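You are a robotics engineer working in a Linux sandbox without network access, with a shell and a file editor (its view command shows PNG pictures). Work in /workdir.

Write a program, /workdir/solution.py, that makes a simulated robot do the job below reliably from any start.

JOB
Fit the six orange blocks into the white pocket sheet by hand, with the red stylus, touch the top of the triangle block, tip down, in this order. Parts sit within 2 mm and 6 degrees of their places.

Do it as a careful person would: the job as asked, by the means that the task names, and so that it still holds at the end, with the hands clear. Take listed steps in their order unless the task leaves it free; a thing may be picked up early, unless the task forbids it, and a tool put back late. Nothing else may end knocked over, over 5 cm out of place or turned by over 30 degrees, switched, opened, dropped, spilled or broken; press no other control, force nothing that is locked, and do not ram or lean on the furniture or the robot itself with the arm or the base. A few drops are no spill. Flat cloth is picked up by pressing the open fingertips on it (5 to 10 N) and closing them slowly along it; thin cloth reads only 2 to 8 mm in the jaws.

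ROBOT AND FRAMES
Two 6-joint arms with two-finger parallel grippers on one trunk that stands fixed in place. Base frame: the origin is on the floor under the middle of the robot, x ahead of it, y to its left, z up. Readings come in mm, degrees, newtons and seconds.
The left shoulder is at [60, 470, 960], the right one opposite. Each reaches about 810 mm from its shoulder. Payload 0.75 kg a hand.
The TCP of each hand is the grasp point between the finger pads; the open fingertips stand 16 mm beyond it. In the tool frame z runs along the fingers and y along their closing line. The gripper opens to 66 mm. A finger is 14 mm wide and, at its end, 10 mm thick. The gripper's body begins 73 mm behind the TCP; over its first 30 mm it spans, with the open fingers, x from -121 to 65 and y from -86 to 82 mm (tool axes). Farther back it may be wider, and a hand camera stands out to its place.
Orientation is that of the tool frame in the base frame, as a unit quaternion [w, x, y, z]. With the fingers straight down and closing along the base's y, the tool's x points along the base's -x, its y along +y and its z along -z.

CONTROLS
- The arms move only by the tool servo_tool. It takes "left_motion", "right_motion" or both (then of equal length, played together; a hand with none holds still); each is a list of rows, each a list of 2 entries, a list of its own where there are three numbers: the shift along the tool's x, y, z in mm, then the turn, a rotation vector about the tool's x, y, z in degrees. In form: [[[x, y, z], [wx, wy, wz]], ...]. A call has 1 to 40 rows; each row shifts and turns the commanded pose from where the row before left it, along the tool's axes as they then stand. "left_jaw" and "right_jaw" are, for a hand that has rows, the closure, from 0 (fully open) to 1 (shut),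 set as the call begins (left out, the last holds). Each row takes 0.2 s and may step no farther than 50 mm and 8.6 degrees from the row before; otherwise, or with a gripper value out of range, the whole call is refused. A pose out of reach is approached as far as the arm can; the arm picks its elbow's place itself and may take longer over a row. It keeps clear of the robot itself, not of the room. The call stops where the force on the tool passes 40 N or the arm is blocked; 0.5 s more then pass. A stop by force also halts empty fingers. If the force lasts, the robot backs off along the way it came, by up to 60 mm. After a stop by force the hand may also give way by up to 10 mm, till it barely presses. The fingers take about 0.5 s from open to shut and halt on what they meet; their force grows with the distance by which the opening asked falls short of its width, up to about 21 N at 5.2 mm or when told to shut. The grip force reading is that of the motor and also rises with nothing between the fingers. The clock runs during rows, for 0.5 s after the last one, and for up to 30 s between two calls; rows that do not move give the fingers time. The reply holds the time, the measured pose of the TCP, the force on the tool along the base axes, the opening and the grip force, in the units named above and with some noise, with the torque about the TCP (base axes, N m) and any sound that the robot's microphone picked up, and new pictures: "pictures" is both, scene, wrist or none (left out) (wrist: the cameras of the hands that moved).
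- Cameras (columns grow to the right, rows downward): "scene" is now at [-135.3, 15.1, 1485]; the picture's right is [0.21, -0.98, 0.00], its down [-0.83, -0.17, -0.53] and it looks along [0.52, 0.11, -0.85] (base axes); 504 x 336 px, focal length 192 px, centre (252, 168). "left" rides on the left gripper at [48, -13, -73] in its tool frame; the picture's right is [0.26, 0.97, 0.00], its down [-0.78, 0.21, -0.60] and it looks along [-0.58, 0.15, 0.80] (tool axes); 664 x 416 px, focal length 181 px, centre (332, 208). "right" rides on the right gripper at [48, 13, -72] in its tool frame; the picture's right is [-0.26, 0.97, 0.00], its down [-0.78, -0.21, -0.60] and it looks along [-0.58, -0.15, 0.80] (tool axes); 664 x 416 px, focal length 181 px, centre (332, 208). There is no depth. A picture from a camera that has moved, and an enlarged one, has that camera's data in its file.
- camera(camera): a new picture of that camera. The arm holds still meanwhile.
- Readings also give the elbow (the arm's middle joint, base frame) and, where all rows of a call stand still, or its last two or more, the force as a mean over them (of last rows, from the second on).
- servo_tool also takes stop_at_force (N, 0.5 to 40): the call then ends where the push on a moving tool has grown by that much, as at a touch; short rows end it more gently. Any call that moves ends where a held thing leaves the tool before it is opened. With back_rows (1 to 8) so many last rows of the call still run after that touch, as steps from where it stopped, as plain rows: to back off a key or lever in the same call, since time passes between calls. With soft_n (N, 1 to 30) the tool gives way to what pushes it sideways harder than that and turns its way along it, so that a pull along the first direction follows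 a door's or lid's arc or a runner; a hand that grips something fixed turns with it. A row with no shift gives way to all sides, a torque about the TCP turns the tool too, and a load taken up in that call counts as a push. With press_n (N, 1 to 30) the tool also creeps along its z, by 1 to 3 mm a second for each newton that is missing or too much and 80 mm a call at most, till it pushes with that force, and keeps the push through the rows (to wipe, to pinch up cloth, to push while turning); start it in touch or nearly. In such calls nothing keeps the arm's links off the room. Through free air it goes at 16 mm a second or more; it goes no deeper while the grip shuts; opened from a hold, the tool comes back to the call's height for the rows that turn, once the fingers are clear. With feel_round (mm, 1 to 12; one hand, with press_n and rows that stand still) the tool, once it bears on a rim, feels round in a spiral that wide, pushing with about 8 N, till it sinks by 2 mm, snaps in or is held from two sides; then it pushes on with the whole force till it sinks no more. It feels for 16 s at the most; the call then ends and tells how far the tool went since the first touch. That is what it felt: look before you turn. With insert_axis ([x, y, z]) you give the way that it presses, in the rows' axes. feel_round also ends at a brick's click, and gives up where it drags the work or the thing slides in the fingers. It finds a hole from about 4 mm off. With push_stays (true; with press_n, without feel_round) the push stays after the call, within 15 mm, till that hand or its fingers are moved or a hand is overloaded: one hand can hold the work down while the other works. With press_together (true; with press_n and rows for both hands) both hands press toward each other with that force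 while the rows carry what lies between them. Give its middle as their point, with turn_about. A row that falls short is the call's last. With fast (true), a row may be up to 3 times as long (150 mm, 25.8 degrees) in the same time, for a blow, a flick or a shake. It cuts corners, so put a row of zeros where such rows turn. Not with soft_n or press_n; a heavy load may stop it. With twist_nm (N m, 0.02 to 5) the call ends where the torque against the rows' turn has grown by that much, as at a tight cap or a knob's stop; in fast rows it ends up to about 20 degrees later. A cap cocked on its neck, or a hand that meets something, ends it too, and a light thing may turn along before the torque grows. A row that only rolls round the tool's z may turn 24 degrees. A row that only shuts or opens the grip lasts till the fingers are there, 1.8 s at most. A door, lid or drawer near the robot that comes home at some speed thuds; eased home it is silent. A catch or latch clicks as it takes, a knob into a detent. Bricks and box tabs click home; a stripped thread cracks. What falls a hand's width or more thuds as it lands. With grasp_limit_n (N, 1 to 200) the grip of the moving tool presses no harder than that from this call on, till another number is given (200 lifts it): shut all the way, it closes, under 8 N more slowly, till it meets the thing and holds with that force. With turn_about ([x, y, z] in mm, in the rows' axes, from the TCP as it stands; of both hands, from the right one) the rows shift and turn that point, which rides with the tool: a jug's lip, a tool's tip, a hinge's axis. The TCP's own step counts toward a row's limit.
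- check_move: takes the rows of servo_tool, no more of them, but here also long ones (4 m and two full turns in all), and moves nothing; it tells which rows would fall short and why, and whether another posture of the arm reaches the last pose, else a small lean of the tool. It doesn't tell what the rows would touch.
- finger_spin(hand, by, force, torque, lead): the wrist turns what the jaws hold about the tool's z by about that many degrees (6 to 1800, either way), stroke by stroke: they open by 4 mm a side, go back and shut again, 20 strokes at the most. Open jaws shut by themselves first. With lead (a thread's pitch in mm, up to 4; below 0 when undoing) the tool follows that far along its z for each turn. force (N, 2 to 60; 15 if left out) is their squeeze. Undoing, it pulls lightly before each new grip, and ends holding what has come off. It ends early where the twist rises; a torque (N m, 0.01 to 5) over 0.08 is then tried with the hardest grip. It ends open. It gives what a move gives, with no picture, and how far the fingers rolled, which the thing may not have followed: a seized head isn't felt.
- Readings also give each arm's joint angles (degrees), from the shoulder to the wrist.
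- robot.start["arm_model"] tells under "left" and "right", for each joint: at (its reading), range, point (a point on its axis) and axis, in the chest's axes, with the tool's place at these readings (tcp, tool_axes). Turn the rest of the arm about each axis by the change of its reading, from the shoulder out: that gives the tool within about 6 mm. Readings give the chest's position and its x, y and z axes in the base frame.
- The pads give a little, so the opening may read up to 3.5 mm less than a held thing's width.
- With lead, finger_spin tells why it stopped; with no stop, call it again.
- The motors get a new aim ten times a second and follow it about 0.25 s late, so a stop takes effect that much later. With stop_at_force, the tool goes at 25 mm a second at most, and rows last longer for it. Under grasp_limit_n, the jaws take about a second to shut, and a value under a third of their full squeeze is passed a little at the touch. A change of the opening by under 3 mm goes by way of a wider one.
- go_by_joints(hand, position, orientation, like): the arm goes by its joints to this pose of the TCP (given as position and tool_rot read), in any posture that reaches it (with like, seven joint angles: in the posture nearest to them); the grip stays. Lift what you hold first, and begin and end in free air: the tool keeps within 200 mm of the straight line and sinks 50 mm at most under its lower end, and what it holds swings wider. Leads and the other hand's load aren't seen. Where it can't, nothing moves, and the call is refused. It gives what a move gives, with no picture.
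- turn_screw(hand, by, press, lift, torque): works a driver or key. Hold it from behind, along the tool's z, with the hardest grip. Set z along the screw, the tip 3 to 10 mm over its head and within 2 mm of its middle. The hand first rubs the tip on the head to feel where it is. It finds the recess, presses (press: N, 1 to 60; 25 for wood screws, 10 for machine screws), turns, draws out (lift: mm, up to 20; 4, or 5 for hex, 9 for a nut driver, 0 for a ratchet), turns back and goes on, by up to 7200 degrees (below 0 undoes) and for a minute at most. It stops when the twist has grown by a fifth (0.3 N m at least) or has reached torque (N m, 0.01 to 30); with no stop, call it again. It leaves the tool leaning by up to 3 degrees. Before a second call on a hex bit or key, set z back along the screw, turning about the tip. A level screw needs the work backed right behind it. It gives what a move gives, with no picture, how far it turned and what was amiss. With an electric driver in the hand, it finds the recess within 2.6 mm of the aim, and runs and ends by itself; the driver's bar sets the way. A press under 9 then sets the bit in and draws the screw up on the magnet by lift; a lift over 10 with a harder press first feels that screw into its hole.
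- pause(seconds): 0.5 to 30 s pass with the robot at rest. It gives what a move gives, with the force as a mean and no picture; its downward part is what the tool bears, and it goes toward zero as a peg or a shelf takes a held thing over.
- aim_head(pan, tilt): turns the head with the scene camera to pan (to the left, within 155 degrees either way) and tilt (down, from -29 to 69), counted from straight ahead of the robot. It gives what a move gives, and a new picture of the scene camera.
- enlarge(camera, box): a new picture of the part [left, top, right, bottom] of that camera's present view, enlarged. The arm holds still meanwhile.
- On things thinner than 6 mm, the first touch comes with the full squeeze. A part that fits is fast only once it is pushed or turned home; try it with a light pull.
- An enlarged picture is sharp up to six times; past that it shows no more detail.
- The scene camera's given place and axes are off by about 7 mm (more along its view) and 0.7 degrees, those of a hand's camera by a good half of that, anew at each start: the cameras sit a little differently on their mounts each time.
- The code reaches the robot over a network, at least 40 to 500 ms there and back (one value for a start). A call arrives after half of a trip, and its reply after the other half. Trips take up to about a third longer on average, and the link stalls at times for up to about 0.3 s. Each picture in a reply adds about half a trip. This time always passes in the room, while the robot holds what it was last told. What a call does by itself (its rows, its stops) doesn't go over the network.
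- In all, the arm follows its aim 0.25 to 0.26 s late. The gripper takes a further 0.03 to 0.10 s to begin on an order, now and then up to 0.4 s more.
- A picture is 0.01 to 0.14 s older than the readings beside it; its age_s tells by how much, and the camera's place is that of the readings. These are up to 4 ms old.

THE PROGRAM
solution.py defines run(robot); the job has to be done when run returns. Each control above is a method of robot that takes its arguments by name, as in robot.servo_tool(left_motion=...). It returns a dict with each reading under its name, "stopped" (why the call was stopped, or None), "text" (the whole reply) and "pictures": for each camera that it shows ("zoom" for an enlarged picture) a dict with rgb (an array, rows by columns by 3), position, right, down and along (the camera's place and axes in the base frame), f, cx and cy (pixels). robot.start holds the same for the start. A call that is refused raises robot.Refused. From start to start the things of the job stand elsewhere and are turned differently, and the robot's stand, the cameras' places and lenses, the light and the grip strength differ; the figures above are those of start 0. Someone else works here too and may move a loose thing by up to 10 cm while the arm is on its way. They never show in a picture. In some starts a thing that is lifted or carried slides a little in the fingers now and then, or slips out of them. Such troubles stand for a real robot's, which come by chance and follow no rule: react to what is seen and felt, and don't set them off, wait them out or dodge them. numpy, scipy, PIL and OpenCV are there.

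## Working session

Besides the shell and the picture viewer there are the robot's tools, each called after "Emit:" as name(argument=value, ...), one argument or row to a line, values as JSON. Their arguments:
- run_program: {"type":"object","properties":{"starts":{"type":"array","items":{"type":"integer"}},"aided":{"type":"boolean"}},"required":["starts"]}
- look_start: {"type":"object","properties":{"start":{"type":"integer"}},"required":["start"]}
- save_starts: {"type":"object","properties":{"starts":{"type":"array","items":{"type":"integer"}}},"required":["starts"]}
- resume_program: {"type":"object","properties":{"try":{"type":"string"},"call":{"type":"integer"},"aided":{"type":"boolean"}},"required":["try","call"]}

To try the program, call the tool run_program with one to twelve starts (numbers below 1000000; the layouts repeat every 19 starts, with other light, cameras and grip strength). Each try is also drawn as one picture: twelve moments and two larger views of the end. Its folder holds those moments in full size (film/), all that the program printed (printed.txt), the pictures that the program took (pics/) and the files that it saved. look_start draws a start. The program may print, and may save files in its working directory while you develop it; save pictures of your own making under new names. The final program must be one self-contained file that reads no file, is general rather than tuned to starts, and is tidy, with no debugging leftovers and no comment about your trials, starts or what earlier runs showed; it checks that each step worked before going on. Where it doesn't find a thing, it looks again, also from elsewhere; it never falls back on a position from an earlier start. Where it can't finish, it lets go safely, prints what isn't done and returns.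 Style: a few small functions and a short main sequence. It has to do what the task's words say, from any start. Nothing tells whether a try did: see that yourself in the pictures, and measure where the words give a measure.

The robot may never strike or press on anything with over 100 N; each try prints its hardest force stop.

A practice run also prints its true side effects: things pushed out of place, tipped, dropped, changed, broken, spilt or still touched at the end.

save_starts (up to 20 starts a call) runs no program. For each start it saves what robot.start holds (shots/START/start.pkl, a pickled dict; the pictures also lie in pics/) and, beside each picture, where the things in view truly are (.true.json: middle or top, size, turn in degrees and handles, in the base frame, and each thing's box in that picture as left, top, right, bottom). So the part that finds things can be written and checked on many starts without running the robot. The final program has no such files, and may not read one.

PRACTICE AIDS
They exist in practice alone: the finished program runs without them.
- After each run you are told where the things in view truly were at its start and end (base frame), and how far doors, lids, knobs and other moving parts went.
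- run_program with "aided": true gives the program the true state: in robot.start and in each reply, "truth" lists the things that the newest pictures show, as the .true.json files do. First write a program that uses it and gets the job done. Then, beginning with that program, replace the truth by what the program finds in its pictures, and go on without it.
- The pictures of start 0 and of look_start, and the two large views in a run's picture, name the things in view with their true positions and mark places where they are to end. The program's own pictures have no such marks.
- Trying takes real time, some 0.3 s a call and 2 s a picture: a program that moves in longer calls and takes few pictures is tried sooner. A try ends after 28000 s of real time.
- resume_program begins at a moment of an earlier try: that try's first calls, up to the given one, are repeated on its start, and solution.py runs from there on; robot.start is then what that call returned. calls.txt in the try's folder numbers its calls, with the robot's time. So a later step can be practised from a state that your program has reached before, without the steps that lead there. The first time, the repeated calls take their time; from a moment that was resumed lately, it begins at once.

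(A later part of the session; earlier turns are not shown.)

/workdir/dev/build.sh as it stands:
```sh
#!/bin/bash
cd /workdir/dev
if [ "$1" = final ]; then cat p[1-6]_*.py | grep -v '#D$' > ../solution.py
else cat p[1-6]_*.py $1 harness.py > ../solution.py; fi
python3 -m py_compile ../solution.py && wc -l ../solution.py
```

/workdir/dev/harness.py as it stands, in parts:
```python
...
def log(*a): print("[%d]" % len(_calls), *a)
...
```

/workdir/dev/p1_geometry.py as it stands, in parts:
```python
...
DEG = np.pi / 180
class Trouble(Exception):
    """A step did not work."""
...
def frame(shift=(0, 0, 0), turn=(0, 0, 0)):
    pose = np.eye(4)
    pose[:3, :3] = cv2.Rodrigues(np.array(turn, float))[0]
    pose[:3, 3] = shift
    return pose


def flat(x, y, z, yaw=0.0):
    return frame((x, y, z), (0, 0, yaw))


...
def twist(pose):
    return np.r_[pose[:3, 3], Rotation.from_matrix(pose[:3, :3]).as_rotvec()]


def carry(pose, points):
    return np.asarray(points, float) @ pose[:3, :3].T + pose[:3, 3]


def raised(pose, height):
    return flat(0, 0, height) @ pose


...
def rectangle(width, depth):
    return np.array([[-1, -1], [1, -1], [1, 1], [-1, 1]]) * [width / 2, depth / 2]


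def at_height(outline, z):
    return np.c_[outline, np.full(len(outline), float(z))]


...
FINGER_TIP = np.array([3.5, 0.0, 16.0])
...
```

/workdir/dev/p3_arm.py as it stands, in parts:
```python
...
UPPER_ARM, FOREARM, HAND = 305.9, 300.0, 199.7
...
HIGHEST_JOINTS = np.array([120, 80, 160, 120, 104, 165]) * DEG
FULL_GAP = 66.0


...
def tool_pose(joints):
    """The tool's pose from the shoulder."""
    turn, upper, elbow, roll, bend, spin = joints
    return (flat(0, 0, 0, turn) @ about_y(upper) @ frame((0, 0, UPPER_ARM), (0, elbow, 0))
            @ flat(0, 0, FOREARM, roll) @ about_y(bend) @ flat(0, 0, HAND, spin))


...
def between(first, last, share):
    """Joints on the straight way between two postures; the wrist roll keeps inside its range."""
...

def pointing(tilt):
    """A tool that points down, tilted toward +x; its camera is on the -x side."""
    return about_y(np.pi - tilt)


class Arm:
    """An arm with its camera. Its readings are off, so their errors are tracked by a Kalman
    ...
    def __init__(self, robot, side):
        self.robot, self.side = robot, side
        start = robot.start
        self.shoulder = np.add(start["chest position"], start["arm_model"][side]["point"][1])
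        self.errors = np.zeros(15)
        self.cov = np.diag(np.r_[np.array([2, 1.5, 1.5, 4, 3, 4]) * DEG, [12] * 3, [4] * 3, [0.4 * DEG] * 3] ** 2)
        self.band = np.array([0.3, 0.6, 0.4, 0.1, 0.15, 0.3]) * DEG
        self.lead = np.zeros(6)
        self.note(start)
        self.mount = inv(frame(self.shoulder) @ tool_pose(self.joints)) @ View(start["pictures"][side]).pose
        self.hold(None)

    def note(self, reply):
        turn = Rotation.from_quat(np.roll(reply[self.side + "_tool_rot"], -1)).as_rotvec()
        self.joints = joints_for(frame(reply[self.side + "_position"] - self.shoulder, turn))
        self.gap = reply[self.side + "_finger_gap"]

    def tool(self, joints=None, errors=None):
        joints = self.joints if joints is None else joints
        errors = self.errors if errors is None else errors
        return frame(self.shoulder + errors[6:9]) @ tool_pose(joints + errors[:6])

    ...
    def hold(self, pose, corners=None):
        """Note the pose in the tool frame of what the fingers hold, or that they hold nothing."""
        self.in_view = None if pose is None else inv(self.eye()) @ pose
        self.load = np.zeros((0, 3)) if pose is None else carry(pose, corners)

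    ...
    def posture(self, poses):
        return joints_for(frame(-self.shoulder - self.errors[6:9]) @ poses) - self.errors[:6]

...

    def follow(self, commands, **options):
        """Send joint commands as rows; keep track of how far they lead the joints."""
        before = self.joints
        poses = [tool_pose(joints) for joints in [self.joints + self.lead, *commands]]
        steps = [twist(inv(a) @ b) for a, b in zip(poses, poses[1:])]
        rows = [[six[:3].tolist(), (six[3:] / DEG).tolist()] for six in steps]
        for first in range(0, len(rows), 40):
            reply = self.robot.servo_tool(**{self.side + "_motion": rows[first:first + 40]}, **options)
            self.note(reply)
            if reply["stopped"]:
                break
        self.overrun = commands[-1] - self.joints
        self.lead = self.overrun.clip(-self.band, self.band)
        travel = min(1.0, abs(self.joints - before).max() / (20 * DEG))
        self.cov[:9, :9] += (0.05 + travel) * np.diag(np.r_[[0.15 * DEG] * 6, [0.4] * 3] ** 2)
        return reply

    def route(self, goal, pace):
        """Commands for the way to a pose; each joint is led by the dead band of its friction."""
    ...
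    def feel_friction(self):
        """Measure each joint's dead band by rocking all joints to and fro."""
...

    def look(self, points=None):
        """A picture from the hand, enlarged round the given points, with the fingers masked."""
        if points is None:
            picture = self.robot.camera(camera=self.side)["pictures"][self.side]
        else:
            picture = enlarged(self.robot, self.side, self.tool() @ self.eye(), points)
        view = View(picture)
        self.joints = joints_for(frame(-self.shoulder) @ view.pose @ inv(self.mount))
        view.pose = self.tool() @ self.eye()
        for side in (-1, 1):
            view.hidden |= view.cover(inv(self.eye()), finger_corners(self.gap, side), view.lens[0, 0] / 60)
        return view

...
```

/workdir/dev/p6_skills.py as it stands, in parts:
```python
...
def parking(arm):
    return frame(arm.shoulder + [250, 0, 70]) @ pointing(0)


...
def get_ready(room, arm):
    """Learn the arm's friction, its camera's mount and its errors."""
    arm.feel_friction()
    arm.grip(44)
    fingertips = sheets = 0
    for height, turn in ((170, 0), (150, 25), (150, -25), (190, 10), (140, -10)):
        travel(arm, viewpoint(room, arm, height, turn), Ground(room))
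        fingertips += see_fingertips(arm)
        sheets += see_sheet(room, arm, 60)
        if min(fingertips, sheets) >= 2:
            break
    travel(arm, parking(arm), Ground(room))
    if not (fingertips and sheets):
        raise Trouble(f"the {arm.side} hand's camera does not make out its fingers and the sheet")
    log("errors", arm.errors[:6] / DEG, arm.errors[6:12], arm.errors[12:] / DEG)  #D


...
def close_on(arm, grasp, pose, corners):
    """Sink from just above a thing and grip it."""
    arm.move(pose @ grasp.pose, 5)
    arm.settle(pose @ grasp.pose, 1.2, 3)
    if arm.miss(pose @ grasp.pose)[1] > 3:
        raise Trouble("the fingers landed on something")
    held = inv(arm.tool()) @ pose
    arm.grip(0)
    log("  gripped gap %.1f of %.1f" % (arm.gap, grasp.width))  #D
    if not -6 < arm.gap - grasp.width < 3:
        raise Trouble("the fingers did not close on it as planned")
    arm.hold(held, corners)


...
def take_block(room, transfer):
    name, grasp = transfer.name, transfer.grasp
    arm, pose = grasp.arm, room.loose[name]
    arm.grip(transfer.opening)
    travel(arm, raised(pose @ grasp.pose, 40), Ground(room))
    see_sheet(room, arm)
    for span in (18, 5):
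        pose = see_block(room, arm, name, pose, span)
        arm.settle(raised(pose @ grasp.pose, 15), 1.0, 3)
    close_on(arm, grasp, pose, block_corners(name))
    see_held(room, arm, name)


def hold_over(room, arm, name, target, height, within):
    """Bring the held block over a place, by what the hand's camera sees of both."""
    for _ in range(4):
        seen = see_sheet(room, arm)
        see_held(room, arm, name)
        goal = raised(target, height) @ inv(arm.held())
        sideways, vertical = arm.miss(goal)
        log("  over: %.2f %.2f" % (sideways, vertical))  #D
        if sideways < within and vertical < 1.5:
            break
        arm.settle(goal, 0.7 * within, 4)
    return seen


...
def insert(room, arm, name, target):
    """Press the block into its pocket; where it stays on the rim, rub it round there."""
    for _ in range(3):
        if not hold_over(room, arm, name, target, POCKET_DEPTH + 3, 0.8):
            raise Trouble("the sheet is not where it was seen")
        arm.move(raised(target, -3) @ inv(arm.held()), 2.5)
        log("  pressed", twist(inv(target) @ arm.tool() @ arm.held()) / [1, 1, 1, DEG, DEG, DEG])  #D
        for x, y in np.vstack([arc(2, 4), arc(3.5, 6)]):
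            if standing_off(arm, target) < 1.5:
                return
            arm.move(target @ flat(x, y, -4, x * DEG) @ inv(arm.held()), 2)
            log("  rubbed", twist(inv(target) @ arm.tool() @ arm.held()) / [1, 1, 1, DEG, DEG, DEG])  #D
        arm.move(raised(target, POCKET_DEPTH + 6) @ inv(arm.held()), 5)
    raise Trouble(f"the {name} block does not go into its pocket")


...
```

```bash
cd /workdir/dev
python3 - <<'E'
s=open('p3_arm.py').read()
a=s.index('    def follow(self'); b=s.index('    def look(self')
s=s[:a]+'''    def follow(self, aims, **options):
        """Send a series of joint aims as rows."""
        before = self.joints
        poses = [tool_pose(joints) for joints in [self.aim, *aims]]
        steps = [twist(inv(a) @ b) for a, b in zip(poses, poses[1:])]
        rows = [[six[:3].tolist(), (six[3:] / DEG).tolist()] for six in steps]
        self.aim = aims[-1]
        for first in range(0, len(rows), 40):
            reply = self.robot.servo_tool(**{self.side + "_motion": rows[first:first + 40]}, **options)
            self.note(reply)
            if reply["stopped"]:
                self.aim = self.joints
                raise Trouble(f"the {self.side} arm was stopped: {reply['stopped']}")
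        travel = min(1.0, abs(self.joints - before).max() / (20 * DEG))
        self.cov[:9, :9] += (0.05 + travel) * np.diag(np.r_[[0.15 * DEG] * 6, [0.4] * 3] ** 2)

    def move(self, goal, pace=30.0):
        """Go straight to a pose, by so many mm a row."""
        self.follow(route(self.aim, self.posture(goal) + self.lead, pace))

    def approach(self, goal):
        """Come down to a pose with each joint turning as it will on the way further down.
        Friction then holds the joints back by the same lead each time, and that is made up for."""
        above, there = self.posture(raised(goal, 6)) + self.lead, self.posture(goal) + self.lead
        back = above - SLACK * np.where(there < above - 0.02 * DEG, -1, 1)
        self.follow([*route(self.aim, back, 30), *np.linspace(back, above, 4), *route(above, there, 2.5)])
        self.lead = (self.aim - self.joints).clip(-3 * DEG, 3 * DEG)

    def miss(self, goal):
        """How far the fingertips are from their place: sideways (with the turn), and in height."""
        tips = FINGER_TIP + at_height(rectangle(30, 30), 0)
        off = carry(self.tool(), tips) - carry(goal, tips)
        return norm(off[:, :2], axis=1).max(), abs(off[:, 2].mean())

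    def settle(self, goal, within, tries=5):
        for _ in range(tries):
            self.approach(goal)
            sideways, height = self.miss(goal)
            log("   settle %.2f %.2f" % (sideways, height), (self.posture(goal) - self.joints) / DEG)  #D
            if sideways < within and height < within + 0.5:
                break

    def grip(self, gap):
        self.follow([self.aim] * 4, **{self.side + "_jaw": float(np.clip(1 - gap / FULL_GAP, 0, 1))})

'''+s[b:]
s=s.replace('''        self.band = np.array([0.3, 0.6, 0.4, 0.1, 0.15, 0.3]) * DEG
        self.lead = np.zeros(6)
        self.note(start)
''','''        self.note(start)
        self.aim, self.lead = self.joints, np.zeros(6)
''')
s=s.replace('''def pointing(tilt):''','''def route(first, last, pace):
    """Joints for the rows between two postures, each row at most so many mm and 6 degrees."""
    poses = [tool_pose(between(first, last, share)) for share in np.linspace(0, 1, 11)]
    steps = np.array([twist(inv(a) @ b) for a, b in zip(poses, poses[1:])])
    count = 10 * max(norm(steps[:, :3], axis=1).max() / pace, norm(steps[:, 3:], axis=1).max() / (6 * DEG))
    return [between(first, last, share) for share in np.linspace(0, 1, int(count) + 2)[1:]]


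def pointing(tilt):''')
s=s.replace("FULL_GAP = 66.0\n","SLACK = np.array([1.2, 2.4, 2.0, 0.8, 1.2, 1.2]) * DEG\nFULL_GAP = 66.0\n")
open('p3_arm.py','w').write(s)
s=open('p6_skills.py').read()
s=s.replace("    arm.feel_friction()\n","").replace("Learn the arm's friction, its camera's mount and its errors.","Learn the errors of the arm and of its camera's mount.")
open('p6_skills.py','w').write(s)
E
cat > x1.py <<'E'
def run(robot):
    arms = [Arm(robot, side) for side in ("left", "right")]
    for arm in arms: arm.move(parking(arm))
    rng = np.random.default_rng(1)
    for arm, sg in zip(arms, (1, -1)):
        for r, az, yaw, tilt in ((450, -40, -20, 0), (560, -45, -60, 0), (640, -60, -50, 16), (520, -50, 10, 0)):
            G = flat(60 + r * np.cos(az * DEG), sg * (470 + r * np.sin(az * DEG)), 900, sg * yaw * DEG) @ pointing(tilt * DEG)
            arm.move(raised(G, 20)); out = []
            for k in range(5):
                g = frame(np.r_[rng.normal(size=2) * 1.5, 0]) @ G
                arm.approach(g); out.append((arm.tool() - g)[:3, 3])
            for d in (4, 9):
                arm.move(raised(g, -d), 2.5); out.append((arm.tool() - raised(g, -d))[:3, 3])
            print(arm.side, r, " | ".join("%.1f %.1f %.1f" % tuple(o) for o in out), arm.lead / DEG)
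        arm.move(parking(arm))
E
./build.sh x1.py
```

```text
1113 ../solution.py
```

Emit:
run_program(
  starts=[0],
)

```text
start 0: the program ran to its end; ended at 156 s after 68 calls; force stops 0; side effects: none; picture: runs/012_start0/film.png
truly, at the start (base frame, mm): square block middle [512.0, -98.0, 759.0], turned -34.0 degrees; triangle block middle [382.0, -107.0, 763.0], turned -105.0 degrees; semicircle block middle [393.0, 22.0, 763.0], turned -85.0 degrees; pentagon block middle [463.0, 13.0, 763.0], turned -102.0 degrees; diamond block middle [384.0, -42.0, 763.0], turned -13.0 degrees; trapezoid block middle [466.0, -209.0, 759.0], turned 134.0 degrees; red stylus middle [547.0, 34.0, 808.0], turned -83.0 degrees; pocket sheet middle [455.0, 195.0, 756.0], turned -90.0 degrees; carrying handle middle [619.0, 165.0, 789.0], turned to -0.0 degrees (shut 0.0, open 90.0); stylus stand middle [547.0, 34.0, 772.0], turned -83.0 degrees; block tray middle [418.0, -46.0, 754.0], turned -97.0 degrees; left latch lever middle [621.0, 325.0, 822.0], turned to -0.0 degrees (shut 0.0, open 110.0); left latch loop middle [621.0, 325.0, 809.0], turned to 0.0 degrees (shut 0.0, open 170.0); right latch lever middle [621.0, 5.0, 822.0], turned to -0.0 degrees (shut 0.0, open 110.0); right latch loop middle [621.0, 5.0, 809.0], turned to 0.0 degrees (shut 0.0, open 170.0); power switch middle [623.0, -73.0, 805.0], turned to 12.0 degrees (shut -12.0, open 12.0)
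truly, at the end (base frame, mm): square block middle [512.0, -98.0, 759.0], turned -34.0 degrees; triangle block middle [382.0, -107.0, 763.0], turned -105.0 degrees; semicircle block middle [393.0, 22.0, 763.0], turned -85.0 degrees; pentagon block middle [463.0, 13.0, 763.0], turned -102.0 degrees; diamond block middle [384.0, -42.0, 763.0], turned -13.0 degrees; trapezoid block middle [466.0, -209.0, 759.0], turned 134.0 degrees; red stylus middle [547.0, 34.0, 808.0], turned -83.0 degrees; left latch lever middle [621.0, 325.0, 822.0], turned to -0.0 degrees (shut 0.0, open 110.0); left latch loop middle [621.0, 325.0, 809.0], turned to 0.0 degrees (shut 0.0, open 170.0); pocket sheet middle [455.0, 195.0, 756.0], turned -90.0 degrees; touch pointer middle [635.0, -525.0, 755.0], turned -90.0 degrees
truly, parts that move: carrying handle turns from 0 (shut) to 90 (open) degrees: -0 at the start, -0 to -0 on the way, -0 at the end; left latch lever turns from 0 (shut) to 110 (open) degrees: -0 at the start, -0 to -0 on the way, -0 at the end; left latch loop turns from 0 (shut) to 170 (open) degrees: 0 at the start, 0 to 0 on the way, 0 at the end; right latch lever turns from 0 (shut) to 110 (open) degrees: -0 at the start, -0 to -0 on the way, -0 at the end; right latch loop turns from 0 (shut) to 170 (open) degrees: 0 at the start, 0 to 0 on the way, 0 at the end; power switch turns from -12 (shut) to 12 (open) degrees: 12 at the start, 12 to 12 on the way, 12 at the end; stop button rim turns from 0 (shut) to 50 (open) degrees: -0 at the start, -0 to -0 on the way, -0 at the end; emergency stop button slides from 0 (shut) to 4 (open) mm: -0 at the start, -0 to -0 on the way, -0 at the end
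left 450 -0.0 -3.4 5.6 | 0.3 0.9 0.6 | 0.0 -1.1 -0.5 | -0.7 0.6 -0.3 | 0.5 -0.1 0.6 | 0.5 1.3 0.4 | 1.5 1.0 0.3 [ 0.16  0.58  0.29  0.33 -0.03  0.38]
left 560 0.8 1.2 -2.2 | 0.3 -1.0 1.0 | -0.2 0.1 0.1 | -0.5 -0.5 -0.3 | 0.8 0.2 0.3 | -1.2 -0.0 -1.5 | -0.3 -0.4 -0.2 [ 0.26 -0.06  1.27 -0.2  -0.64  0.37]
left 640 -0.4 2.6 -21.1 | 1.5 -2.6 5.0 | -0.3 -1.0 2.5 | 1.0 -0.7 -0.1 | -0.7 -0.9 0.1 | 1.5 -2.2 2.5 | 1.8 -2.4 5.7 [ 0.36 -3.    3.   -0.38 -2.58 -0.36]
left 520 -0.1 -0.3 18.3 | -0.6 0.3 -0.6 | 0.1 0.1 -1.8 | 1.0 -0.7 2.4 | -0.4 0.6 -0.7 | 0.3 0.3 0.3 | 0.8 -0.6 0.8 [ 0.25  0.16  0.79 -0.09 -0.52  0.31]
right 450 2.6 0.5 5.0 | -0.3 0.5 0.3 | -0.2 0.0 -0.3 | -0.7 0.8 -0.2 | -0.0 -1.3 0.5 | 0.1 0.1 -0.6 | 0.2 0.5 -1.0 [ 0.24  0.59  0.14 -0.4   0.01  0.46]
right 560 1.4 -0.7 -0.2 | -1.0 -0.7 -1.3 | 0.8 1.2 -0.3 | 1.0 -0.6 0.6 | -1.1 0.9 0.7 | -1.3 0.7 -1.7 | -1.2 0.9 -1.1 [ 0.37  0.17  0.83 -0.54 -0.34  0.28]
right 640 0.3 -2.6 -20.9 | -0.0 0.6 0.9 | 0.5 0.5 0.4 | 1.4 1.6 6.7 | -1.5 1.1 0.1 | -2.0 1.1 0.0 | -1.7 1.6 -0.2 [ 0.2  -2.46  2.76  0.01 -1.67  0.15]
right 520 -0.4 -2.5 14.3 | -1.1 0.1 -0.3 | 1.0 -0.8 0.6 | 0.6 2.1 0.5 | -0.3 -1.8 -0.8 | -0.9 -0.5 -0.3 | -0.5 0.5 -0.9 [ 0.43  0.29  0.69 -0.14 -0.35  0.16]
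real time 154 s, calls 68, pictures 0
```

```bash
cd /workdir/dev; cat > x1.py <<'E'
def run(robot):
    arms = [Arm(robot, side) for side in ("left", "right")]
    for arm in arms:
        P = parking(arm)
        r = robot.go_by_joints(hand=arm.side, position=P[:3, 3].tolist(), orientation=np.roll(Rotation.from_matrix(P[:3, :3]).as_quat(), 1).tolist())
        arm.note(r); arm.aim = arm.posture(P); print(arm.side, "after joints", (arm.aim - arm.joints) / DEG)
    for arm, sg in zip(arms, (1, -1)):
        for r, az, yaw, tilt in ((330, -40, -20, 0), (450, -40, -20, 0), (530, -45, -60, 0), (630, -60, -50, 16)):
            G = flat(60 + r * np.cos(az * DEG), sg * (470 + r * np.sin(az * DEG)), 880, sg * yaw * DEG) @ pointing(tilt * DEG)
            arm.move(G); q = arm.aim; out = []
            for s in (1, -1, 1, -1, 1):
                arm.follow(np.linspace(arm.aim, q + s * np.array([1, 1, -1, 1, 1, 1]) * 2 * DEG, 7)[1:]); out.append((arm.aim - arm.joints) / DEG)
            out = np.array(out); a, b = out[2::2].mean(0), out[1::2].mean(0)
            print(arm.side[0], r, (q[1:3] / DEG).round(), "centre", (a + b) / 2, "band", abs(a - b) / 2)
        arm.move(parking(arm))
E
./build.sh x1.py
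```

```text
1113 ../solution.py
```

Emit:
run_program(
  starts=[0,8],
)

```text
start 0: the program ran to its end; ended at 110 s after 52 calls; force stops 0; side effects: none; picture: runs/013_start0/film.png
truly, at the start (base frame, mm): square block middle [512.0, -98.0, 759.0], turned -34.0 degrees; triangle block middle [382.0, -107.0, 763.0], turned -105.0 degrees; semicircle block middle [393.0, 22.0, 763.0], turned -85.0 degrees; pentagon block middle [463.0, 13.0, 763.0], turned -102.0 degrees; diamond block middle [384.0, -42.0, 763.0], turned -13.0 degrees; trapezoid block middle [466.0, -209.0, 759.0], turned 134.0 degrees; red stylus middle [547.0, 34.0, 808.0], turned -83.0 degrees; pocket sheet middle [455.0, 195.0, 756.0], turned -90.0 degrees; carrying handle middle [619.0, 165.0, 789.0], turned to -0.0 degrees (shut 0.0, open 90.0); stylus stand middle [547.0, 34.0, 772.0], turned -83.0 degrees; block tray middle [418.0, -46.0, 754.0], turned -97.0 degrees; left latch lever middle [621.0, 325.0, 822.0], turned to -0.0 degrees (shut 0.0, open 110.0); left latch loop middle [621.0, 325.0, 809.0], turned to 0.0 degrees (shut 0.0, open 170.0); right latch lever middle [621.0, 5.0, 822.0], turned to -0.0 degrees (shut 0.0, open 110.0); right latch loop middle [621.0, 5.0, 809.0], turned to 0.0 degrees (shut 0.0, open 170.0); power switch middle [623.0, -73.0, 805.0], turned to 12.0 degrees (shut -12.0, open 12.0)
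truly, at the end (base frame, mm): square block middle [512.0, -98.0, 759.0], turned -34.0 degrees; triangle block middle [382.0, -107.0, 763.0], turned -105.0 degrees; semicircle block middle [393.0, 22.0, 763.0], turned -85.0 degrees; pentagon block middle [463.0, 13.0, 763.0], turned -102.0 degrees; diamond block middle [384.0, -42.0, 763.0], turned -13.0 degrees; trapezoid block middle [466.0, -209.0, 759.0], turned 134.0 degrees; red stylus middle [547.0, 34.0, 808.0], turned -83.0 degrees; left latch lever middle [621.0, 325.0, 822.0], turned to -0.0 degrees (shut 0.0, open 110.0); left latch loop middle [621.0, 325.0, 809.0], turned to 0.0 degrees (shut 0.0, open 170.0); pocket sheet middle [455.0, 195.0, 756.0], turned -90.0 degrees; touch pointer middle [635.0, -525.0, 755.0], turned -90.0 degrees
truly, parts that move: carrying handle turns from 0 (shut) to 90 (open) degrees: -0 at the start, -0 to -0 on the way, -0 at the end; left latch lever turns from 0 (shut) to 110 (open) degrees: -0 at the start, -0 to -0 on the way, -0 at the end; left latch loop turns from 0 (shut) to 170 (open) degrees: 0 at the start, 0 to 0 on the way, 0 at the end; right latch lever turns from 0 (shut) to 110 (open) degrees: -0 at the start, -0 to -0 on the way, -0 at the end; right latch loop turns from 0 (shut) to 170 (open) degrees: 0 at the start, 0 to 0 on the way, 0 at the end; power switch turns from -12 (shut) to 12 (open) degrees: 12 at the start, 12 to 12 on the way, 12 at the end; stop button rim turns from 0 (shut) to 50 (open) degrees: -0 at the start, -0 to -0 on the way, -0 at the end; emergency stop button slides from 0 (shut) to 4 (open) mm: -0 at the start, -0 to -0 on the way, -0 at the end
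left after joints [ 0.36 -0.79 -0.13 -0.11  0.22  0.37]
right after joints [-0.43 -0.82 -0.08  0.11 -0.02 -0.67]
l 330 [ 16. 109.] centre [-0.02 -0.8  -0.41  0.06 -0.09 -0.01] band [0.34 0.48 0.45 0.15 0.2  0.44]
l 450 [36. 80.] centre [-0.07 -1.07 -0.55 -0.03  0.05 -0.05] band [0.19 0.64 0.3  0.26 0.03 0.22]
l 530 [51. 53.] centre [-0.07 -1.59 -0.1   0.   -0.29 -0.1 ] band [0.23 0.8  0.43 0.12 0.13 0.33]
l 630 [65. 29.] centre [-0.06 -1.38 -0.78 -0.02  0.04 -0.03] band [0.2  0.98 0.65 0.22 0.28 0.32]
r 330 [ 16. 109.] centre [-0.11 -0.81 -0.43  0.03  0.02  0.01] band [0.26 0.46 0.38 0.3  0.07 0.15]
r 450 [36. 80.] centre [ 0.02 -1.21 -0.45  0.02  0.02  0.12] band [0.21 0.64 0.47 0.2  0.09 0.17]
r 530 [51. 53.] centre [ 0.11 -1.45 -0.44 -0.11  0.03  0.01] band [0.24 0.67 0.24 0.22 0.09 0.27]
r 630 [65. 29.] centre [ 0.04 -1.65 -0.32 -0.09 -0.24 -0.08] band [0.16 1.05 0.69 0.29 0.28 0.17]
real time 114 s, calls 52, pictures 0

start 8: the program ran to its end; ended at 103 s after 52 calls; force stops 0; side effects: none; picture: runs/013_start8/film.png
truly, at the start (base frame, mm): square block middle [321.0, 15.0, 763.0], turned -80.0 degrees; triangle block middle [250.0, -174.0, 759.0], turned -49.0 degrees; semicircle block middle [249.0, 74.0, 763.0], turned -74.0 degrees; pentagon block middle [319.0, 78.0, 763.0], turned -91.0 degrees; diamond block middle [252.0, 10.0, 763.0], turned -2.0 degrees; trapezoid block middle [397.0, -153.0, 759.0], turned 7.0 degrees; red stylus middle [426.0, 5.0, 808.0], turned -81.0 degrees; stop button rim middle [539.0, -46.0, 854.0], turned to -0.0 degrees (shut 0.0, open 50.0); emergency stop button middle [539.0, -46.0, 854.0], slid to -0.0 (shut 0.0, open 4.0); power switch middle [473.0, -23.0, 805.0], turned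 to 12.0 degrees (shut -12.0, open 12.0); right latch lever middle [471.0, 55.0, 822.0], turned to -0.0 degrees (shut 0.0, open 110.0); stylus stand middle [426.0, 5.0, 772.0], turned -81.0 degrees; block tray middle [286.0, 12.0, 754.0], turned -86.0 degrees; carrying handle middle [469.0, 215.0, 789.0], turned to -0.0 degrees (shut 0.0, open 90.0); pocket sheet middle [305.0, 245.0, 756.0], turned -90.0 degrees; keypad cord middle [532.0, -150.0, 760.0]
truly, at the end (base frame, mm): square block middle [321.0, 15.0, 763.0], turned -80.0 degrees; triangle block middle [250.0, -174.0, 759.0], turned -49.0 degrees; semicircle block middle [249.0, 74.0, 763.0], turned -74.0 degrees; pentagon block middle [319.0, 78.0, 763.0], turned -91.0 degrees; diamond block middle [252.0, 10.0, 763.0], turned -2.0 degrees; trapezoid block middle [397.0, -153.0, 759.0], turned 7.0 degrees; red stylus middle [428.0, 10.0, 808.0], turned -87.0 degrees; left latch lever middle [471.0, 375.0, 822.0], turned to -0.0 degrees (shut 0.0, open 110.0); touch pointer middle [485.0, -475.0, 755.0], turned -90.0 degrees; pocket sheet middle [305.0, 245.0, 756.0], turned -90.0 degrees; save key middle [536.0, -321.0, 776.0], slid to -0.0 (shut 0.0, open 3.0); memory stick middle [544.0, -373.0, 754.0], turned -82.0 degrees; calibrate key middle [536.0, -287.0, 776.0], slid to -0.0 (shut 0.0, open 3.0); carrying handle middle [469.0, 215.0, 789.0], turned to -0.0 degrees (shut 0.0, open 90.0); teach key middle [536.0, -253.0, 776.0], slid to -0.0 (shut 0.0, open 3.0); vision keypad middle [550.0, -270.0, 762.0], turned -90.0 degrees
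truly, parts that move: stop button rim turns from 0 (shut) to 50 (open) degrees: -0 at the start, -0 to -0 on the way, -0 at the end; emergency stop button slides from 0 (shut) to 4 (open) mm: -0 at the start, -0 to -0 on the way, -0 at the end; power switch turns from -12 (shut) to 12 (open) degrees: 12 at the start, 12 to 12 on the way, 12 at the end; right latch lever turns from 0 (shut) to 110 (open) degrees: -0 at the start, -0 to -0 on the way, -0 at the end; carrying handle turns from 0 (shut) to 90 (open) degrees: -0 at the start, -0 to -0 on the way, -0 at the end; left latch lever turns from 0 (shut) to 110 (open) degrees: -0 at the start, -0 to -0 on the way, -0 at the end; left latch loop turns from 0 (shut) to 170 (open) degrees: 0 at the start, 0 to 0 on the way, 0 at the end; save key slides from 0 (shut) to 3 (open) mm: -0 at the start, -0 to -0 on the way, -0 at the end
left after joints [ 0.36 -0.94  0.04  0.01 -0.24  0.25]
right after joints [-0.38 -0.9   0.02  0.11 -0.04 -0.4 ]
l 330 [ 16. 109.] centre [-0.06 -0.78 -0.43 -0.03  0.1   0.  ] band [0.32 0.57 0.48 0.1  0.16 0.33]
l 450 [36. 80.] centre [-0.03 -1.29 -0.21  0.08 -0.14 -0.19] band [0.2  0.72 0.56 0.23 0.27 0.05]
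l 530 [51. 53.] centre [ 0.65 -1.15 -0.46  0.33 -0.17  0.09] band [0.78 1.02 0.39 0.66 0.06 0.08]
l 630 [65. 29.] centre [-0.14 -1.76 -0.16  0.08 -0.29 -0.18] band [0.13 0.98 0.46 0.23 0.16 0.08]
r 330 [ 16. 109.] centre [-0.1  -0.89 -0.26  0.08 -0.19 -0.1 ] band [0.32 0.42 0.4  0.11 0.26 0.36]
r 450 [36. 80.] centre [ 0.06 -1.07 -0.57  0.06 -0.04  0.06] band [0.28 0.79 0.61 0.08 0.24 0.31]
r 530 [51. 53.] centre [-0.   -1.44 -0.45  0.07  0.01 -0.03] band [0.29 1.07 0.87 0.28 0.33 0.36]
r 630 [65. 29.] centre [-0.01 -1.9   0.1   0.03 -0.3  -0.15] band [0.18 1.12 0.86 0.11 0.48 0.21]
real time 110 s, calls 52, pictures 0
```

```bash
cd /workdir/dev
python3 - <<'E'
s=open('p3_arm.py').read()
a=s.index('    def follow(self'); b=s.index('    def miss(self')
s=s[:a]+'''    def anchor(self):
        """Make the commanded pose known: the rows that follow only say how it changes."""
        pose = frame(self.shoulder) @ tool_pose(self.joints + lead(self.joints, 0))
        self.wanted, self.aim = self.joints, self.joints + lead(self.joints, 0)
        self.sense, self.bias = np.zeros(6), np.zeros(6)
        self.note(self.robot.go_by_joints(
            hand=self.side, position=pose[:3, 3].tolist(), like=self.angles,
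            orientation=np.roll(Rotation.from_matrix(pose[:3, :3]).as_quat(), 1).tolist()))

    def follow(self, way, **options):
        """Lead the joints through a series of postures, making up for their sag and friction."""
        rows, before = [], self.joints
        for joints in way:
            self.sense = (self.sense + (joints - self.wanted) / (0.02 * DEG)).clip(-1, 1)
            aim = joints + lead(joints, self.sense) + self.bias
            rows += rows_between(self.aim, aim)
            self.wanted, self.aim = joints, aim
        for first in range(0, len(rows), 40):
            reply = self.robot.servo_tool(**{self.side + "_motion": rows[first:first + 40]}, **options)
            self.note(reply)
            if reply["stopped"]:
                self.wanted = self.aim = self.joints
                raise Trouble(f"the {self.side} arm was stopped: {reply['stopped']}")
        travel = min(1.0, abs(self.joints - before).max() / (20 * DEG))
        self.bias *= 1 - travel
        self.cov[:9, :9] += (0.05 + travel) * np.diag(np.r_[[0.15 * DEG] * 6, [0.4] * 3] ** 2)

    def move(self, goal, pace=30.0):
        """Go straight to a pose, by so many mm a row."""
        self.follow(route(self.wanted, self.posture(goal), pace))

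    def approach(self, goal):
        """Come down to a pose with each joint turning as it will on the way further down.
        Friction then holds the joints back alike each time, so the rest can be learnt."""
        above, there = self.posture(raised(goal, 5)), self.posture(goal)
        back = above - 0.4 * DEG * np.where(there < above - 0.02 * DEG, -1, 1)
        self.follow([*route(self.wanted, (back + above) / 2, 20), back, above, *route(above, there, 2.5)])
        self.bias = (self.bias + 0.7 * (there - self.joints)).clip(-1.5 * DEG, 1.5 * DEG)

'''+s[b:]
s=s.replace("self.follow([self.aim] * 4,","self.follow([self.wanted] * 4,")
s=s.replace('''        self.aim, self.lead = self.joints, np.zeros(6)
''','')
s=s.replace('''        self.hold(None)
''','''        self.hold(None)
        self.anchor()
''',1)
s=s.replace('''        self.gap = reply[self.side + "_finger_gap"]
''','''        self.gap, self.angles = reply[self.side + "_finger_gap"], list(reply[self.side + "_joint angles"])
''')
s=s.replace('''def pointing(tilt):''','''def lead(joints, sense):
    """How far the motors must aim beyond these joints, turning in the given senses (-1 to 1)."""
    reach = UPPER_ARM * np.sin(joints[1]) + FOREARM * np.sin(joints[1] + joints[2])
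    sag = np.array([0, 0.33 - 0.0034 * reach, -0.42, 0, 0, 0])
    friction = np.array([0.25, 0.0017 * reach, 0.5, 0.17, 0.17, 0.27])
    return (sag + friction * sense) * DEG


def rows_between(first, last):
    """Rows of servo_tool from one aim to another, split where one would be too long."""
    six = twist(inv(tool_pose(first)) @ tool_pose(last))
    if norm(six[:3]) < 45 and norm(six[3:]) < 8 * DEG:
        return [[six[:3].tolist(), (six[3:] / DEG).tolist()]]
    return rows_between(first, (first + last) / 2) + rows_between((first + last) / 2, last)


def pointing(tilt):''')
s=s.replace("SLACK = np.array([1.2, 2.4, 2.0, 0.8, 1.2, 1.2]) * DEG\n","")
open('p3_arm.py','w').write(s)
s=open('p6_skills.py').read()
s=s.replace('''    arm.move(pose @ grasp.pose, 5)
    arm.settle(pose @ grasp.pose, 1.2, 3)
    if arm.miss(pose @ grasp.pose)[1] > 3:
        raise Trouble("the fingers landed on something")
''','''    goal = pose @ grasp.pose
    arm.move(goal, 4)
    short = (arm.tool() - goal)[2, 3]
    log("  sunk", (arm.tool() - goal)[:3, 3])  #D
    if short > 1.5:
        arm.move(raised(goal, -short), 2)
        log("  sunk", (arm.tool() - goal)[:3, 3])  #D
    if (arm.tool() - goal)[2, 3] > 3.5:
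        raise Trouble("the fingers landed on something")
''')
s=s.replace("arm.settle(raised(pose @ grasp.pose, 15), 1.0, 3)","arm.settle(raised(pose @ grasp.pose, 15), 2.0, 3)")
s=s.replace("arm.settle(goal, 0.7 * within, 4)","arm.settle(goal, 0.9 * within, 4)").replace("POCKET_DEPTH + 3, 0.8)","POCKET_DEPTH + 3, 1.1)")
open('p6_skills.py','w').write(s)
E
./build.sh
```

```text
1129 ../solution.py
```

Emit:
run_program(
  starts=[0],
)

```text
start 0: the program crashed; ended at 231 s after 162 calls; force stops 0; side effects: block pentagon is still touched; picture: runs/014_start0/film.png
truly, at the start (base frame, mm): square block middle [512.0, -98.0, 759.0], turned -34.0 degrees; triangle block middle [382.0, -107.0, 763.0], turned -105.0 degrees; semicircle block middle [393.0, 22.0, 763.0], turned -85.0 degrees; pentagon block middle [463.0, 13.0, 763.0], turned -102.0 degrees; diamond block middle [384.0, -42.0, 763.0], turned -13.0 degrees; trapezoid block middle [466.0, -209.0, 759.0], turned 134.0 degrees; red stylus middle [547.0, 34.0, 808.0], turned -83.0 degrees; pocket sheet middle [455.0, 195.0, 756.0], turned -90.0 degrees; carrying handle middle [619.0, 165.0, 789.0], turned to -0.0 degrees (shut 0.0, open 90.0); stylus stand middle [547.0, 34.0, 772.0], turned -83.0 degrees; block tray middle [418.0, -46.0, 754.0], turned -97.0 degrees; left latch lever middle [621.0, 325.0, 822.0], turned to -0.0 degrees (shut 0.0, open 110.0); left latch loop middle [621.0, 325.0, 809.0], turned to 0.0 degrees (shut 0.0, open 170.0); right latch lever middle [621.0, 5.0, 822.0], turned to -0.0 degrees (shut 0.0, open 110.0); right latch loop middle [621.0, 5.0, 809.0], turned to 0.0 degrees (shut 0.0, open 170.0); power switch middle [623.0, -73.0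, 805.0], turned to 12.0 degrees (shut -12.0, open 12.0)
truly, at the end (base frame, mm): square block middle [512.0, -98.0, 759.0], turned -34.0 degrees; triangle block middle [379.0, -110.0, 763.0], turned -104.0 degrees; semicircle block middle [389.0, 17.0, 763.0], turned -84.0 degrees; pentagon block middle [417.0, 124.0, 776.0], turned -142.0 degrees; diamond block middle [492.0, 263.0, 765.0], turned -39.0 degrees; trapezoid block middle [466.0, -209.0, 759.0], turned 134.0 degrees; pocket sheet middle [455.0, 194.0, 756.0], turned -91.0 degrees; stylus stand middle [547.0, 34.0, 772.0], turned -83.0 degrees; block tray middle [415.0, -51.0, 754.0], turned -97.0 degrees; carrying handle middle [619.0, 165.0, 789.0], turned to -0.0 degrees (shut 0.0, open 90.0); left latch loop middle [621.0, 325.0, 809.0], turned to 0.0 degrees (shut 0.0, open 170.0); left latch lever middle [621.0, 325.0, 822.0], turned to -0.0 degrees (shut 0.0, open 110.0); power switch middle [623.0, -73.0, 805.0], turned to 12.0 degrees (shut -12.0, open 12.0); emergency stop button middle [689.0, -96.0, 854.0], slid to -0.0 (shut 0.0, open 4.0); stop button rim middle [689.0, -96.0, 854.0], turned to -0.0 degrees (shut 0.0, open 50.0); square piece middle [831.0, 75.0, 840.0], turned -123.0 degrees
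truly, parts that move: carrying handle turns from 0 (shut) to 90 (open) degrees: -0 at the start, -0 to -0 on the way, -0 at the end; left latch lever turns from 0 (shut) to 110 (open) degrees: -0 at the start, -0 to -0 on the way, -0 at the end; left latch loop turns from 0 (shut) to 170 (open) degrees: 0 at the start, 0 to 0 on the way, 0 at the end; right latch lever turns from 0 (shut) to 110 (open) degrees: -0 at the start, -0 to -0 on the way, -0 at the end; right latch loop turns from 0 (shut) to 170 (open) degrees: 0 at the start, 0 to 0 on the way, 0 at the end; power switch turns from -12 (shut) to 12 (open) degrees: 12 at the start, 12 to 12 on the way, 12 at the end; stop button rim turns from 0 (shut) to 50 (open) degrees: -0 at the start, -0 to -0 on the way, -0 at the end; emergency stop button slides from 0 (shut) to 4 (open) mm: -0 at the start, -0 to -0 on the way, -0 at the end
3 -0.01  0.36]
[138]   held pentagon 0.94 n 47 gap 36.8 [ 0.03 -0.01  0.04 -0.18 -0.28 -0.06]
[138]   over: 2.99 2.06
[139]    settle 1.66 3.11 [-0.01 -0.08 -0.59  0.07  0.74  0.21]
[140]    settle 1.36 0.19 [-0.08  0.22 -0.49  0.26  0.33 -0.38]
[141]    settle 0.32 0.39 [-0.01  0.01  0.09 -0.07 -0.16 -0.09]
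[142]   calib left share 1.00 n 118 [-0.4   0.07 -0.12] [0.03 0.03 0.03]
[143]   held pentagon 0.94 n 47 gap 36.8 [-0.05  0.05  0.01  0.24  0.39 -0.  ]
[143]   over: 1.30 0.11
[144]    settle 0.50 1.03 [ 0.01 -0.15  0.08 -0.01 -0.14 -0.04]
[145]   calib left share 0.97 n 115 [0.17 0.03 0.03] [-0.01 -0.01  0.03]
[146]   held pentagon 0.98 n 49 gap 36.8 [ 0.17 -0.19 -0.29 -0.28 -0.69  0.32]
[146]   over: 1.36 1.49
[147]    settle 0.67 0.02 [ 0.   -0.03  0.05  0.13  0.08 -0.03]
[148]   calib left share 0.96 n 113 [-0.05 -0.13  0.15] [-0.01 -0.02 -0.01]
[149]   held pentagon 0.96 n 48 gap 36.8 [-0.11  0.15  0.28  0.    0.29 -0.28]
[149]   over: 1.12 0.34
[150]    settle 0.50 0.13 [-0.03  0.03 -0.1   0.1   0.27 -0.31]
[151]   pressed [ 1.17  0.04  2.33 -0.27 -0.49 -0.04]
[152]   rubbed [ 4.57 -2.55  2.44 -0.53 -0.57  1.99]
[153]   rubbed [ 2.59 -1.05  2.47 -0.87 -0.85  0.47]
[154]   rubbed [ 2.13 -1.27  2.39 -0.71 -0.84 -1.49]
[155]   rubbed [ 2.6  -1.31  2.28 -0.6  -0.52  0.11]
[156]   rubbed [ 4.29 -2.9   2.29 -0.43 -0.7   3.16]
[157]   rubbed [ 3.88 -2.79  2.38 -1.14 -0.82  2.11]
[158]   rubbed [ 0.72 -0.92  2.81 -1.02 -0.89 -1.48]
[159]   rubbed [ 0.96 -0.97  2.73 -0.73 -0.62 -2.66]
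[160]   rubbed [ 1.35 -0.85  2.1  -0.52 -0.4  -1.46]
[161]   rubbed [ 3.34 -2.22  2.36 -0.4  -0.28  1.39]
real time 387 s, calls 162, pictures 65
Traceback (most recent call last):
  File "solution.py", line 1126, in run
    try: _run(_Recorder(robot))
         ~~~~^^^^^^^^^^^^^^^^^^
  File "solution.py", line 1097, in run
    fit_blocks(room)
    ~~~~~~~~~~^^^^^^
  File "solution.py", line 1085, in fit_blocks
    move_block(room, transfer)
    ~~~~~~~~~~^^^^^^^^^^^^^^^^
  File "solution.py", line 1068, in move_block
    insert(room, arm, name, target)
    ~~~~~~^^^^^^^^^^^^^^^^^^^^^^^^^
  File "solution.py", line 1060, in insert
    raise Trouble(f"the {name} block does not go into its pocket")
<run_path>.Trouble: the pentagon block does not go into its pocket
```

```bash
cd /workdir; sed -n '/PLAN/,$p' runs/014_start0/printed.txt | grep -v 'next\|stylus' | head -88 | cut -c1-110
```

```text
[33] PLAN diamond left cost 1.3 tilt 8 [487.48 255.71 761.46]
[36]   calib left share 0.93 n 156 [ 4.06  1.3  -1.56] [-0.07 -0.27 -0.1 ]
[37]   see diamond 1.00 [-0.39  1.19 -0.52] [0.14 0.5  0.02]
[38]    settle 2.11 2.37 [ 0.02  0.2  -0.85 -0.07  0.38 -0.06]
[39]    settle 1.78 1.24 [-0.05  0.14 -0.49  0.1   0.06  0.06]
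[40]   see diamond 0.93 [ 0.24 -0.1  -0.3 ] [-0.12 -0.13  0.09]
[41]    settle 2.10 1.35 [-0.14  0.15 -0.54  0.1   0.13 -0.29]
[42]    settle 1.62 0.15 [ 0.12 -0.51  1.08  0.09 -0.85  0.04]
[43]   sunk [-0.27 -1.46  1.35]
[44]   gripped gap 25.4 of 26.3
[45]   held diamond 0.98 n 50 gap 25.4 [ 0.39  1.12  0.71 -0.2   0.07  0.07]
[48]   calib left share 0.87 n 258 [-1.29 -3.09  0.82] [0.01 0.55 0.18]
[49]   held diamond 1.00 n 52 gap 25.4 [ 0.01 -0.   -0.28  0.04 -0.29 -0.28]
[49]   over: 2.17 23.48
[50]    settle 1.79 0.36 [-0.02  0.26 -0.61  0.15  0.41 -0.18]
[51]    settle 1.22 0.97 [-0.05  0.11 -0.44  0.01  0.44 -0.12]
[52]    settle 0.22 0.45 [-0.05 -0.09  0.06  0.08 -0.01 -0.13]
[53]   calib left share 0.89 n 234 [-0.09 -0.38 -0.09] [-0.03  0.06 -0.  ]
[54]   held diamond 0.98 n 51 gap 25.4 [ 0.15 -0.03  0.05 -0.21 -0.49 -0.02]
[54]   over: 1.19 1.03
[55]    settle 0.23 0.88 [-0.   -0.12  0.02 -0.03  0.05  0.3 ]
[56]   calib left share 0.87 n 230 [-0.04  0.25 -0.15] [ 0.02  0.03 -0.  ]
[57]   held diamond 1.00 n 52 gap 25.4 [-0.05 -0.01 -0.   -0.03  0.06  0.03]
[57]   over: 1.42 1.35
[58]    settle 1.50 0.08 [-0.04 -0.37  0.71  0.16 -0.65 -0.45]
[59]    settle 1.26 0.08 [ 0.14 -0.01  0.03 -0.03  0.09  0.46]
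[60]    settle 1.60 1.25 [-0.06  0.17 -0.64 -0.02  0.69 -0.28]
[61]    settle 1.04 0.04 [-0.04  0.03 -0.05 -0.2   0.04  0.38]
[62]   calib left share 0.88 n 228 [ 0.09 -0.11 -0.01] [-0.01 -0.01  0.01]
[63]   held diamond 1.00 n 52 gap 25.4 [ 0.07  0.03  0.09  0.25  0.18 -0.  ]
[63]   over: 1.75 0.14
[64]    settle 0.73 0.08 [-0.08 -0.05  0.08  0.02 -0.13 -0.35]
[65]   pressed [-0.44 -0.68 -0.49  0.1   0.03  0.19]
[70] sheet share 1.00
[70]   sits? diamond share 0.81 [1.   0.54 1.39]
[74] survey: sheet [451.02 185.95 767.46] -90.37409266888143 seated ['diamond'] loose ['pentagon', 'semicircle
[74] PLAN pentagon left cost 1.1 tilt 8 [414.57 116.19 761.46]
[77]   calib left share 1.00 n 129 [ 1.27  0.63 -0.58] [ 0.16 -0.28  0.05]
[78]   see pentagon 0.79 [ 0.1  -0.2  -0.83] [-0.23 -0.25 -0.28]
[79]    settle 3.26 4.12 [-0.24  0.28 -1.33  0.22  0.78 -0.33]
[80]    settle 0.80 1.74 [-0.06  0.32 -0.3   0.02 -0.03  0.03]
[81]   see pentagon 0.92 [ 0.02  0.12 -0.1 ] [ 0.4  -0.15  0.16]
[82]    settle 0.65 0.51 [ 0.01  0.33 -0.77 -0.07  0.55 -0.11]
[83]   sunk [-1.08  1.91 -0.93]
[84]   gripped gap 36.8 of 38.0
[85]   held pentagon 0.90 n 45 gap 36.8 [ 1.03  0.85  3.    0.97  0.08 -0.24]
[88]   calib left share 1.00 n 136 [ 0.3  -0.77  0.75] [-0.08  0.04  0.13]
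[89]   held pentagon 0.92 n 46 gap 36.8 [-0.05  0.11 -0.05  0.01  0.61 -0.51]
[89]   over: 2.32 21.93
[90]    settle 3.30 1.40 [-0.23  0.22 -0.76  0.18  0.43 -0.07]
[91]    settle 1.33 0.58 [ 0.02 -0.09  0.07  0.2  -0.32 -0.38]
[92]    settle 0.46 0.57 [ 0.1   0.05  0.03 -0.38  0.01  0.48]
[93]   calib left share 0.96 n 118 [-0.37 -0.13  0.03] [ 0.05 -0.   -0.02]
[94]   held pentagon 0.94 n 47 gap 36.8 [-0.03  0.09  0.12 -0.05  0.03  0.07]
[94]   over: 1.53 0.40
[95]    settle 1.08 1.37 [ 0.06  0.03 -0.4   0.01  0.47 -0.18]
[96]    settle 0.52 0.16 [-0.05 -0.03  0.12  0.18 -0.32 -0.06]
[97]   calib left share 0.96 n 115 [ 0.11  0.03 -0.04] [ 0.01 -0.02 -0.01]
[98]   held pentagon 0.96 n 48 gap 36.8 [-0.01 -0.03 -0.05  0.12  0.13  0.02]
[98]   over: 1.40 0.03
[99]    settle 0.59 0.57 [ 0.05  0.23 -0.35  0.05  0.39  0.14]
[100]   calib left share 0.97 n 116 [0.06 0.16 0.13] [ 0.01 -0.    0.02]
[101]   held pentagon 0.94 n 47 gap 36.8 [-0.01  0.05  0.02  0.21  0.07  0.11]
[101]   over: 1.88 0.37
[102]    settle 0.66 0.05 [-0.08 -0.01  0.02  0.06 -0.14  0.07]
[103]   pressed [ 0.94 -0.4   2.53 -0.27 -0.38 -0.32]
[104]   rubbed [ 5.68 -3.05  2.44 -0.61 -0.54  1.81]
[105]   rubbed [ 4.19 -2.07  2.78 -0.95 -0.84  0.21]
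[106]   rubbed [ 4.06 -2.4   2.69 -0.72 -0.7  -1.37]
[107]   rubbed [ 4.17 -2.05  2.54 -0.55 -0.74 -0.3 ]
[108]   rubbed [ 6.71 -3.92  2.47 -1.09 -0.69  2.81]
[109]   rubbed [ 4.72 -1.9   2.74 -1.1  -1.03  1.96]
[110]   rubbed [ 2.71 -1.28  2.68 -0.98 -1.09 -1.48]
[111]   rubbed [ 2.33 -1.2   2.53 -0.87 -0.66 -2.35]
[112]   rubbed [ 2.49 -1.26  2.37 -0.4  -0.55 -1.95]
[113]   rubbed [ 4.46 -2.66  2.24 -0.25 -0.11  1.43]
[115]   calib left share 0.98 n 115 [-0.37  0.35 -0.14] [ 0.05  0.03 -0.03]
[116]   held pentagon 0.88 n 44 gap 36.8 [ 0.04  0.02  0.11 -0.26 -0.36  0.02]
[116]   over: 3.02 3.13
[117]    settle 1.96 1.57 [ 0.01  0.13 -0.63  0.21  0.54 -0.25]
[118]    settle 0.96 0.66 [-0.1  -0.04 -0.07  0.22 -0.09 -0.28]
[119]   calib left share 1.00 n 112 [-0.39 -0.05  0.1 ] [ 0.  0. -0.]
[120]   held pentagon 0.98 n 49 gap 36.8 [ 0.12 -0.2  -0.37 -0.16 -0.38  0.26]
[120]   over: 1.73 1.07
[121]    settle 0.99 0.19 [-0.09  0.07 -0.11  0.01  0.25  0.08]
[122]    settle 0.30 0.21 [ 0.01 -0.07  0.09  0.01 -0.04  0.19]
[123]   calib left share 0.97 n 114 [ 0.06  0.07 -0.03] [-0.01 -0.    0.01]
[124]   held pentagon 0.96 n 48 gap 36.8 [-0.15  0.16  0.25  0.25  0.61 -0.17]
```

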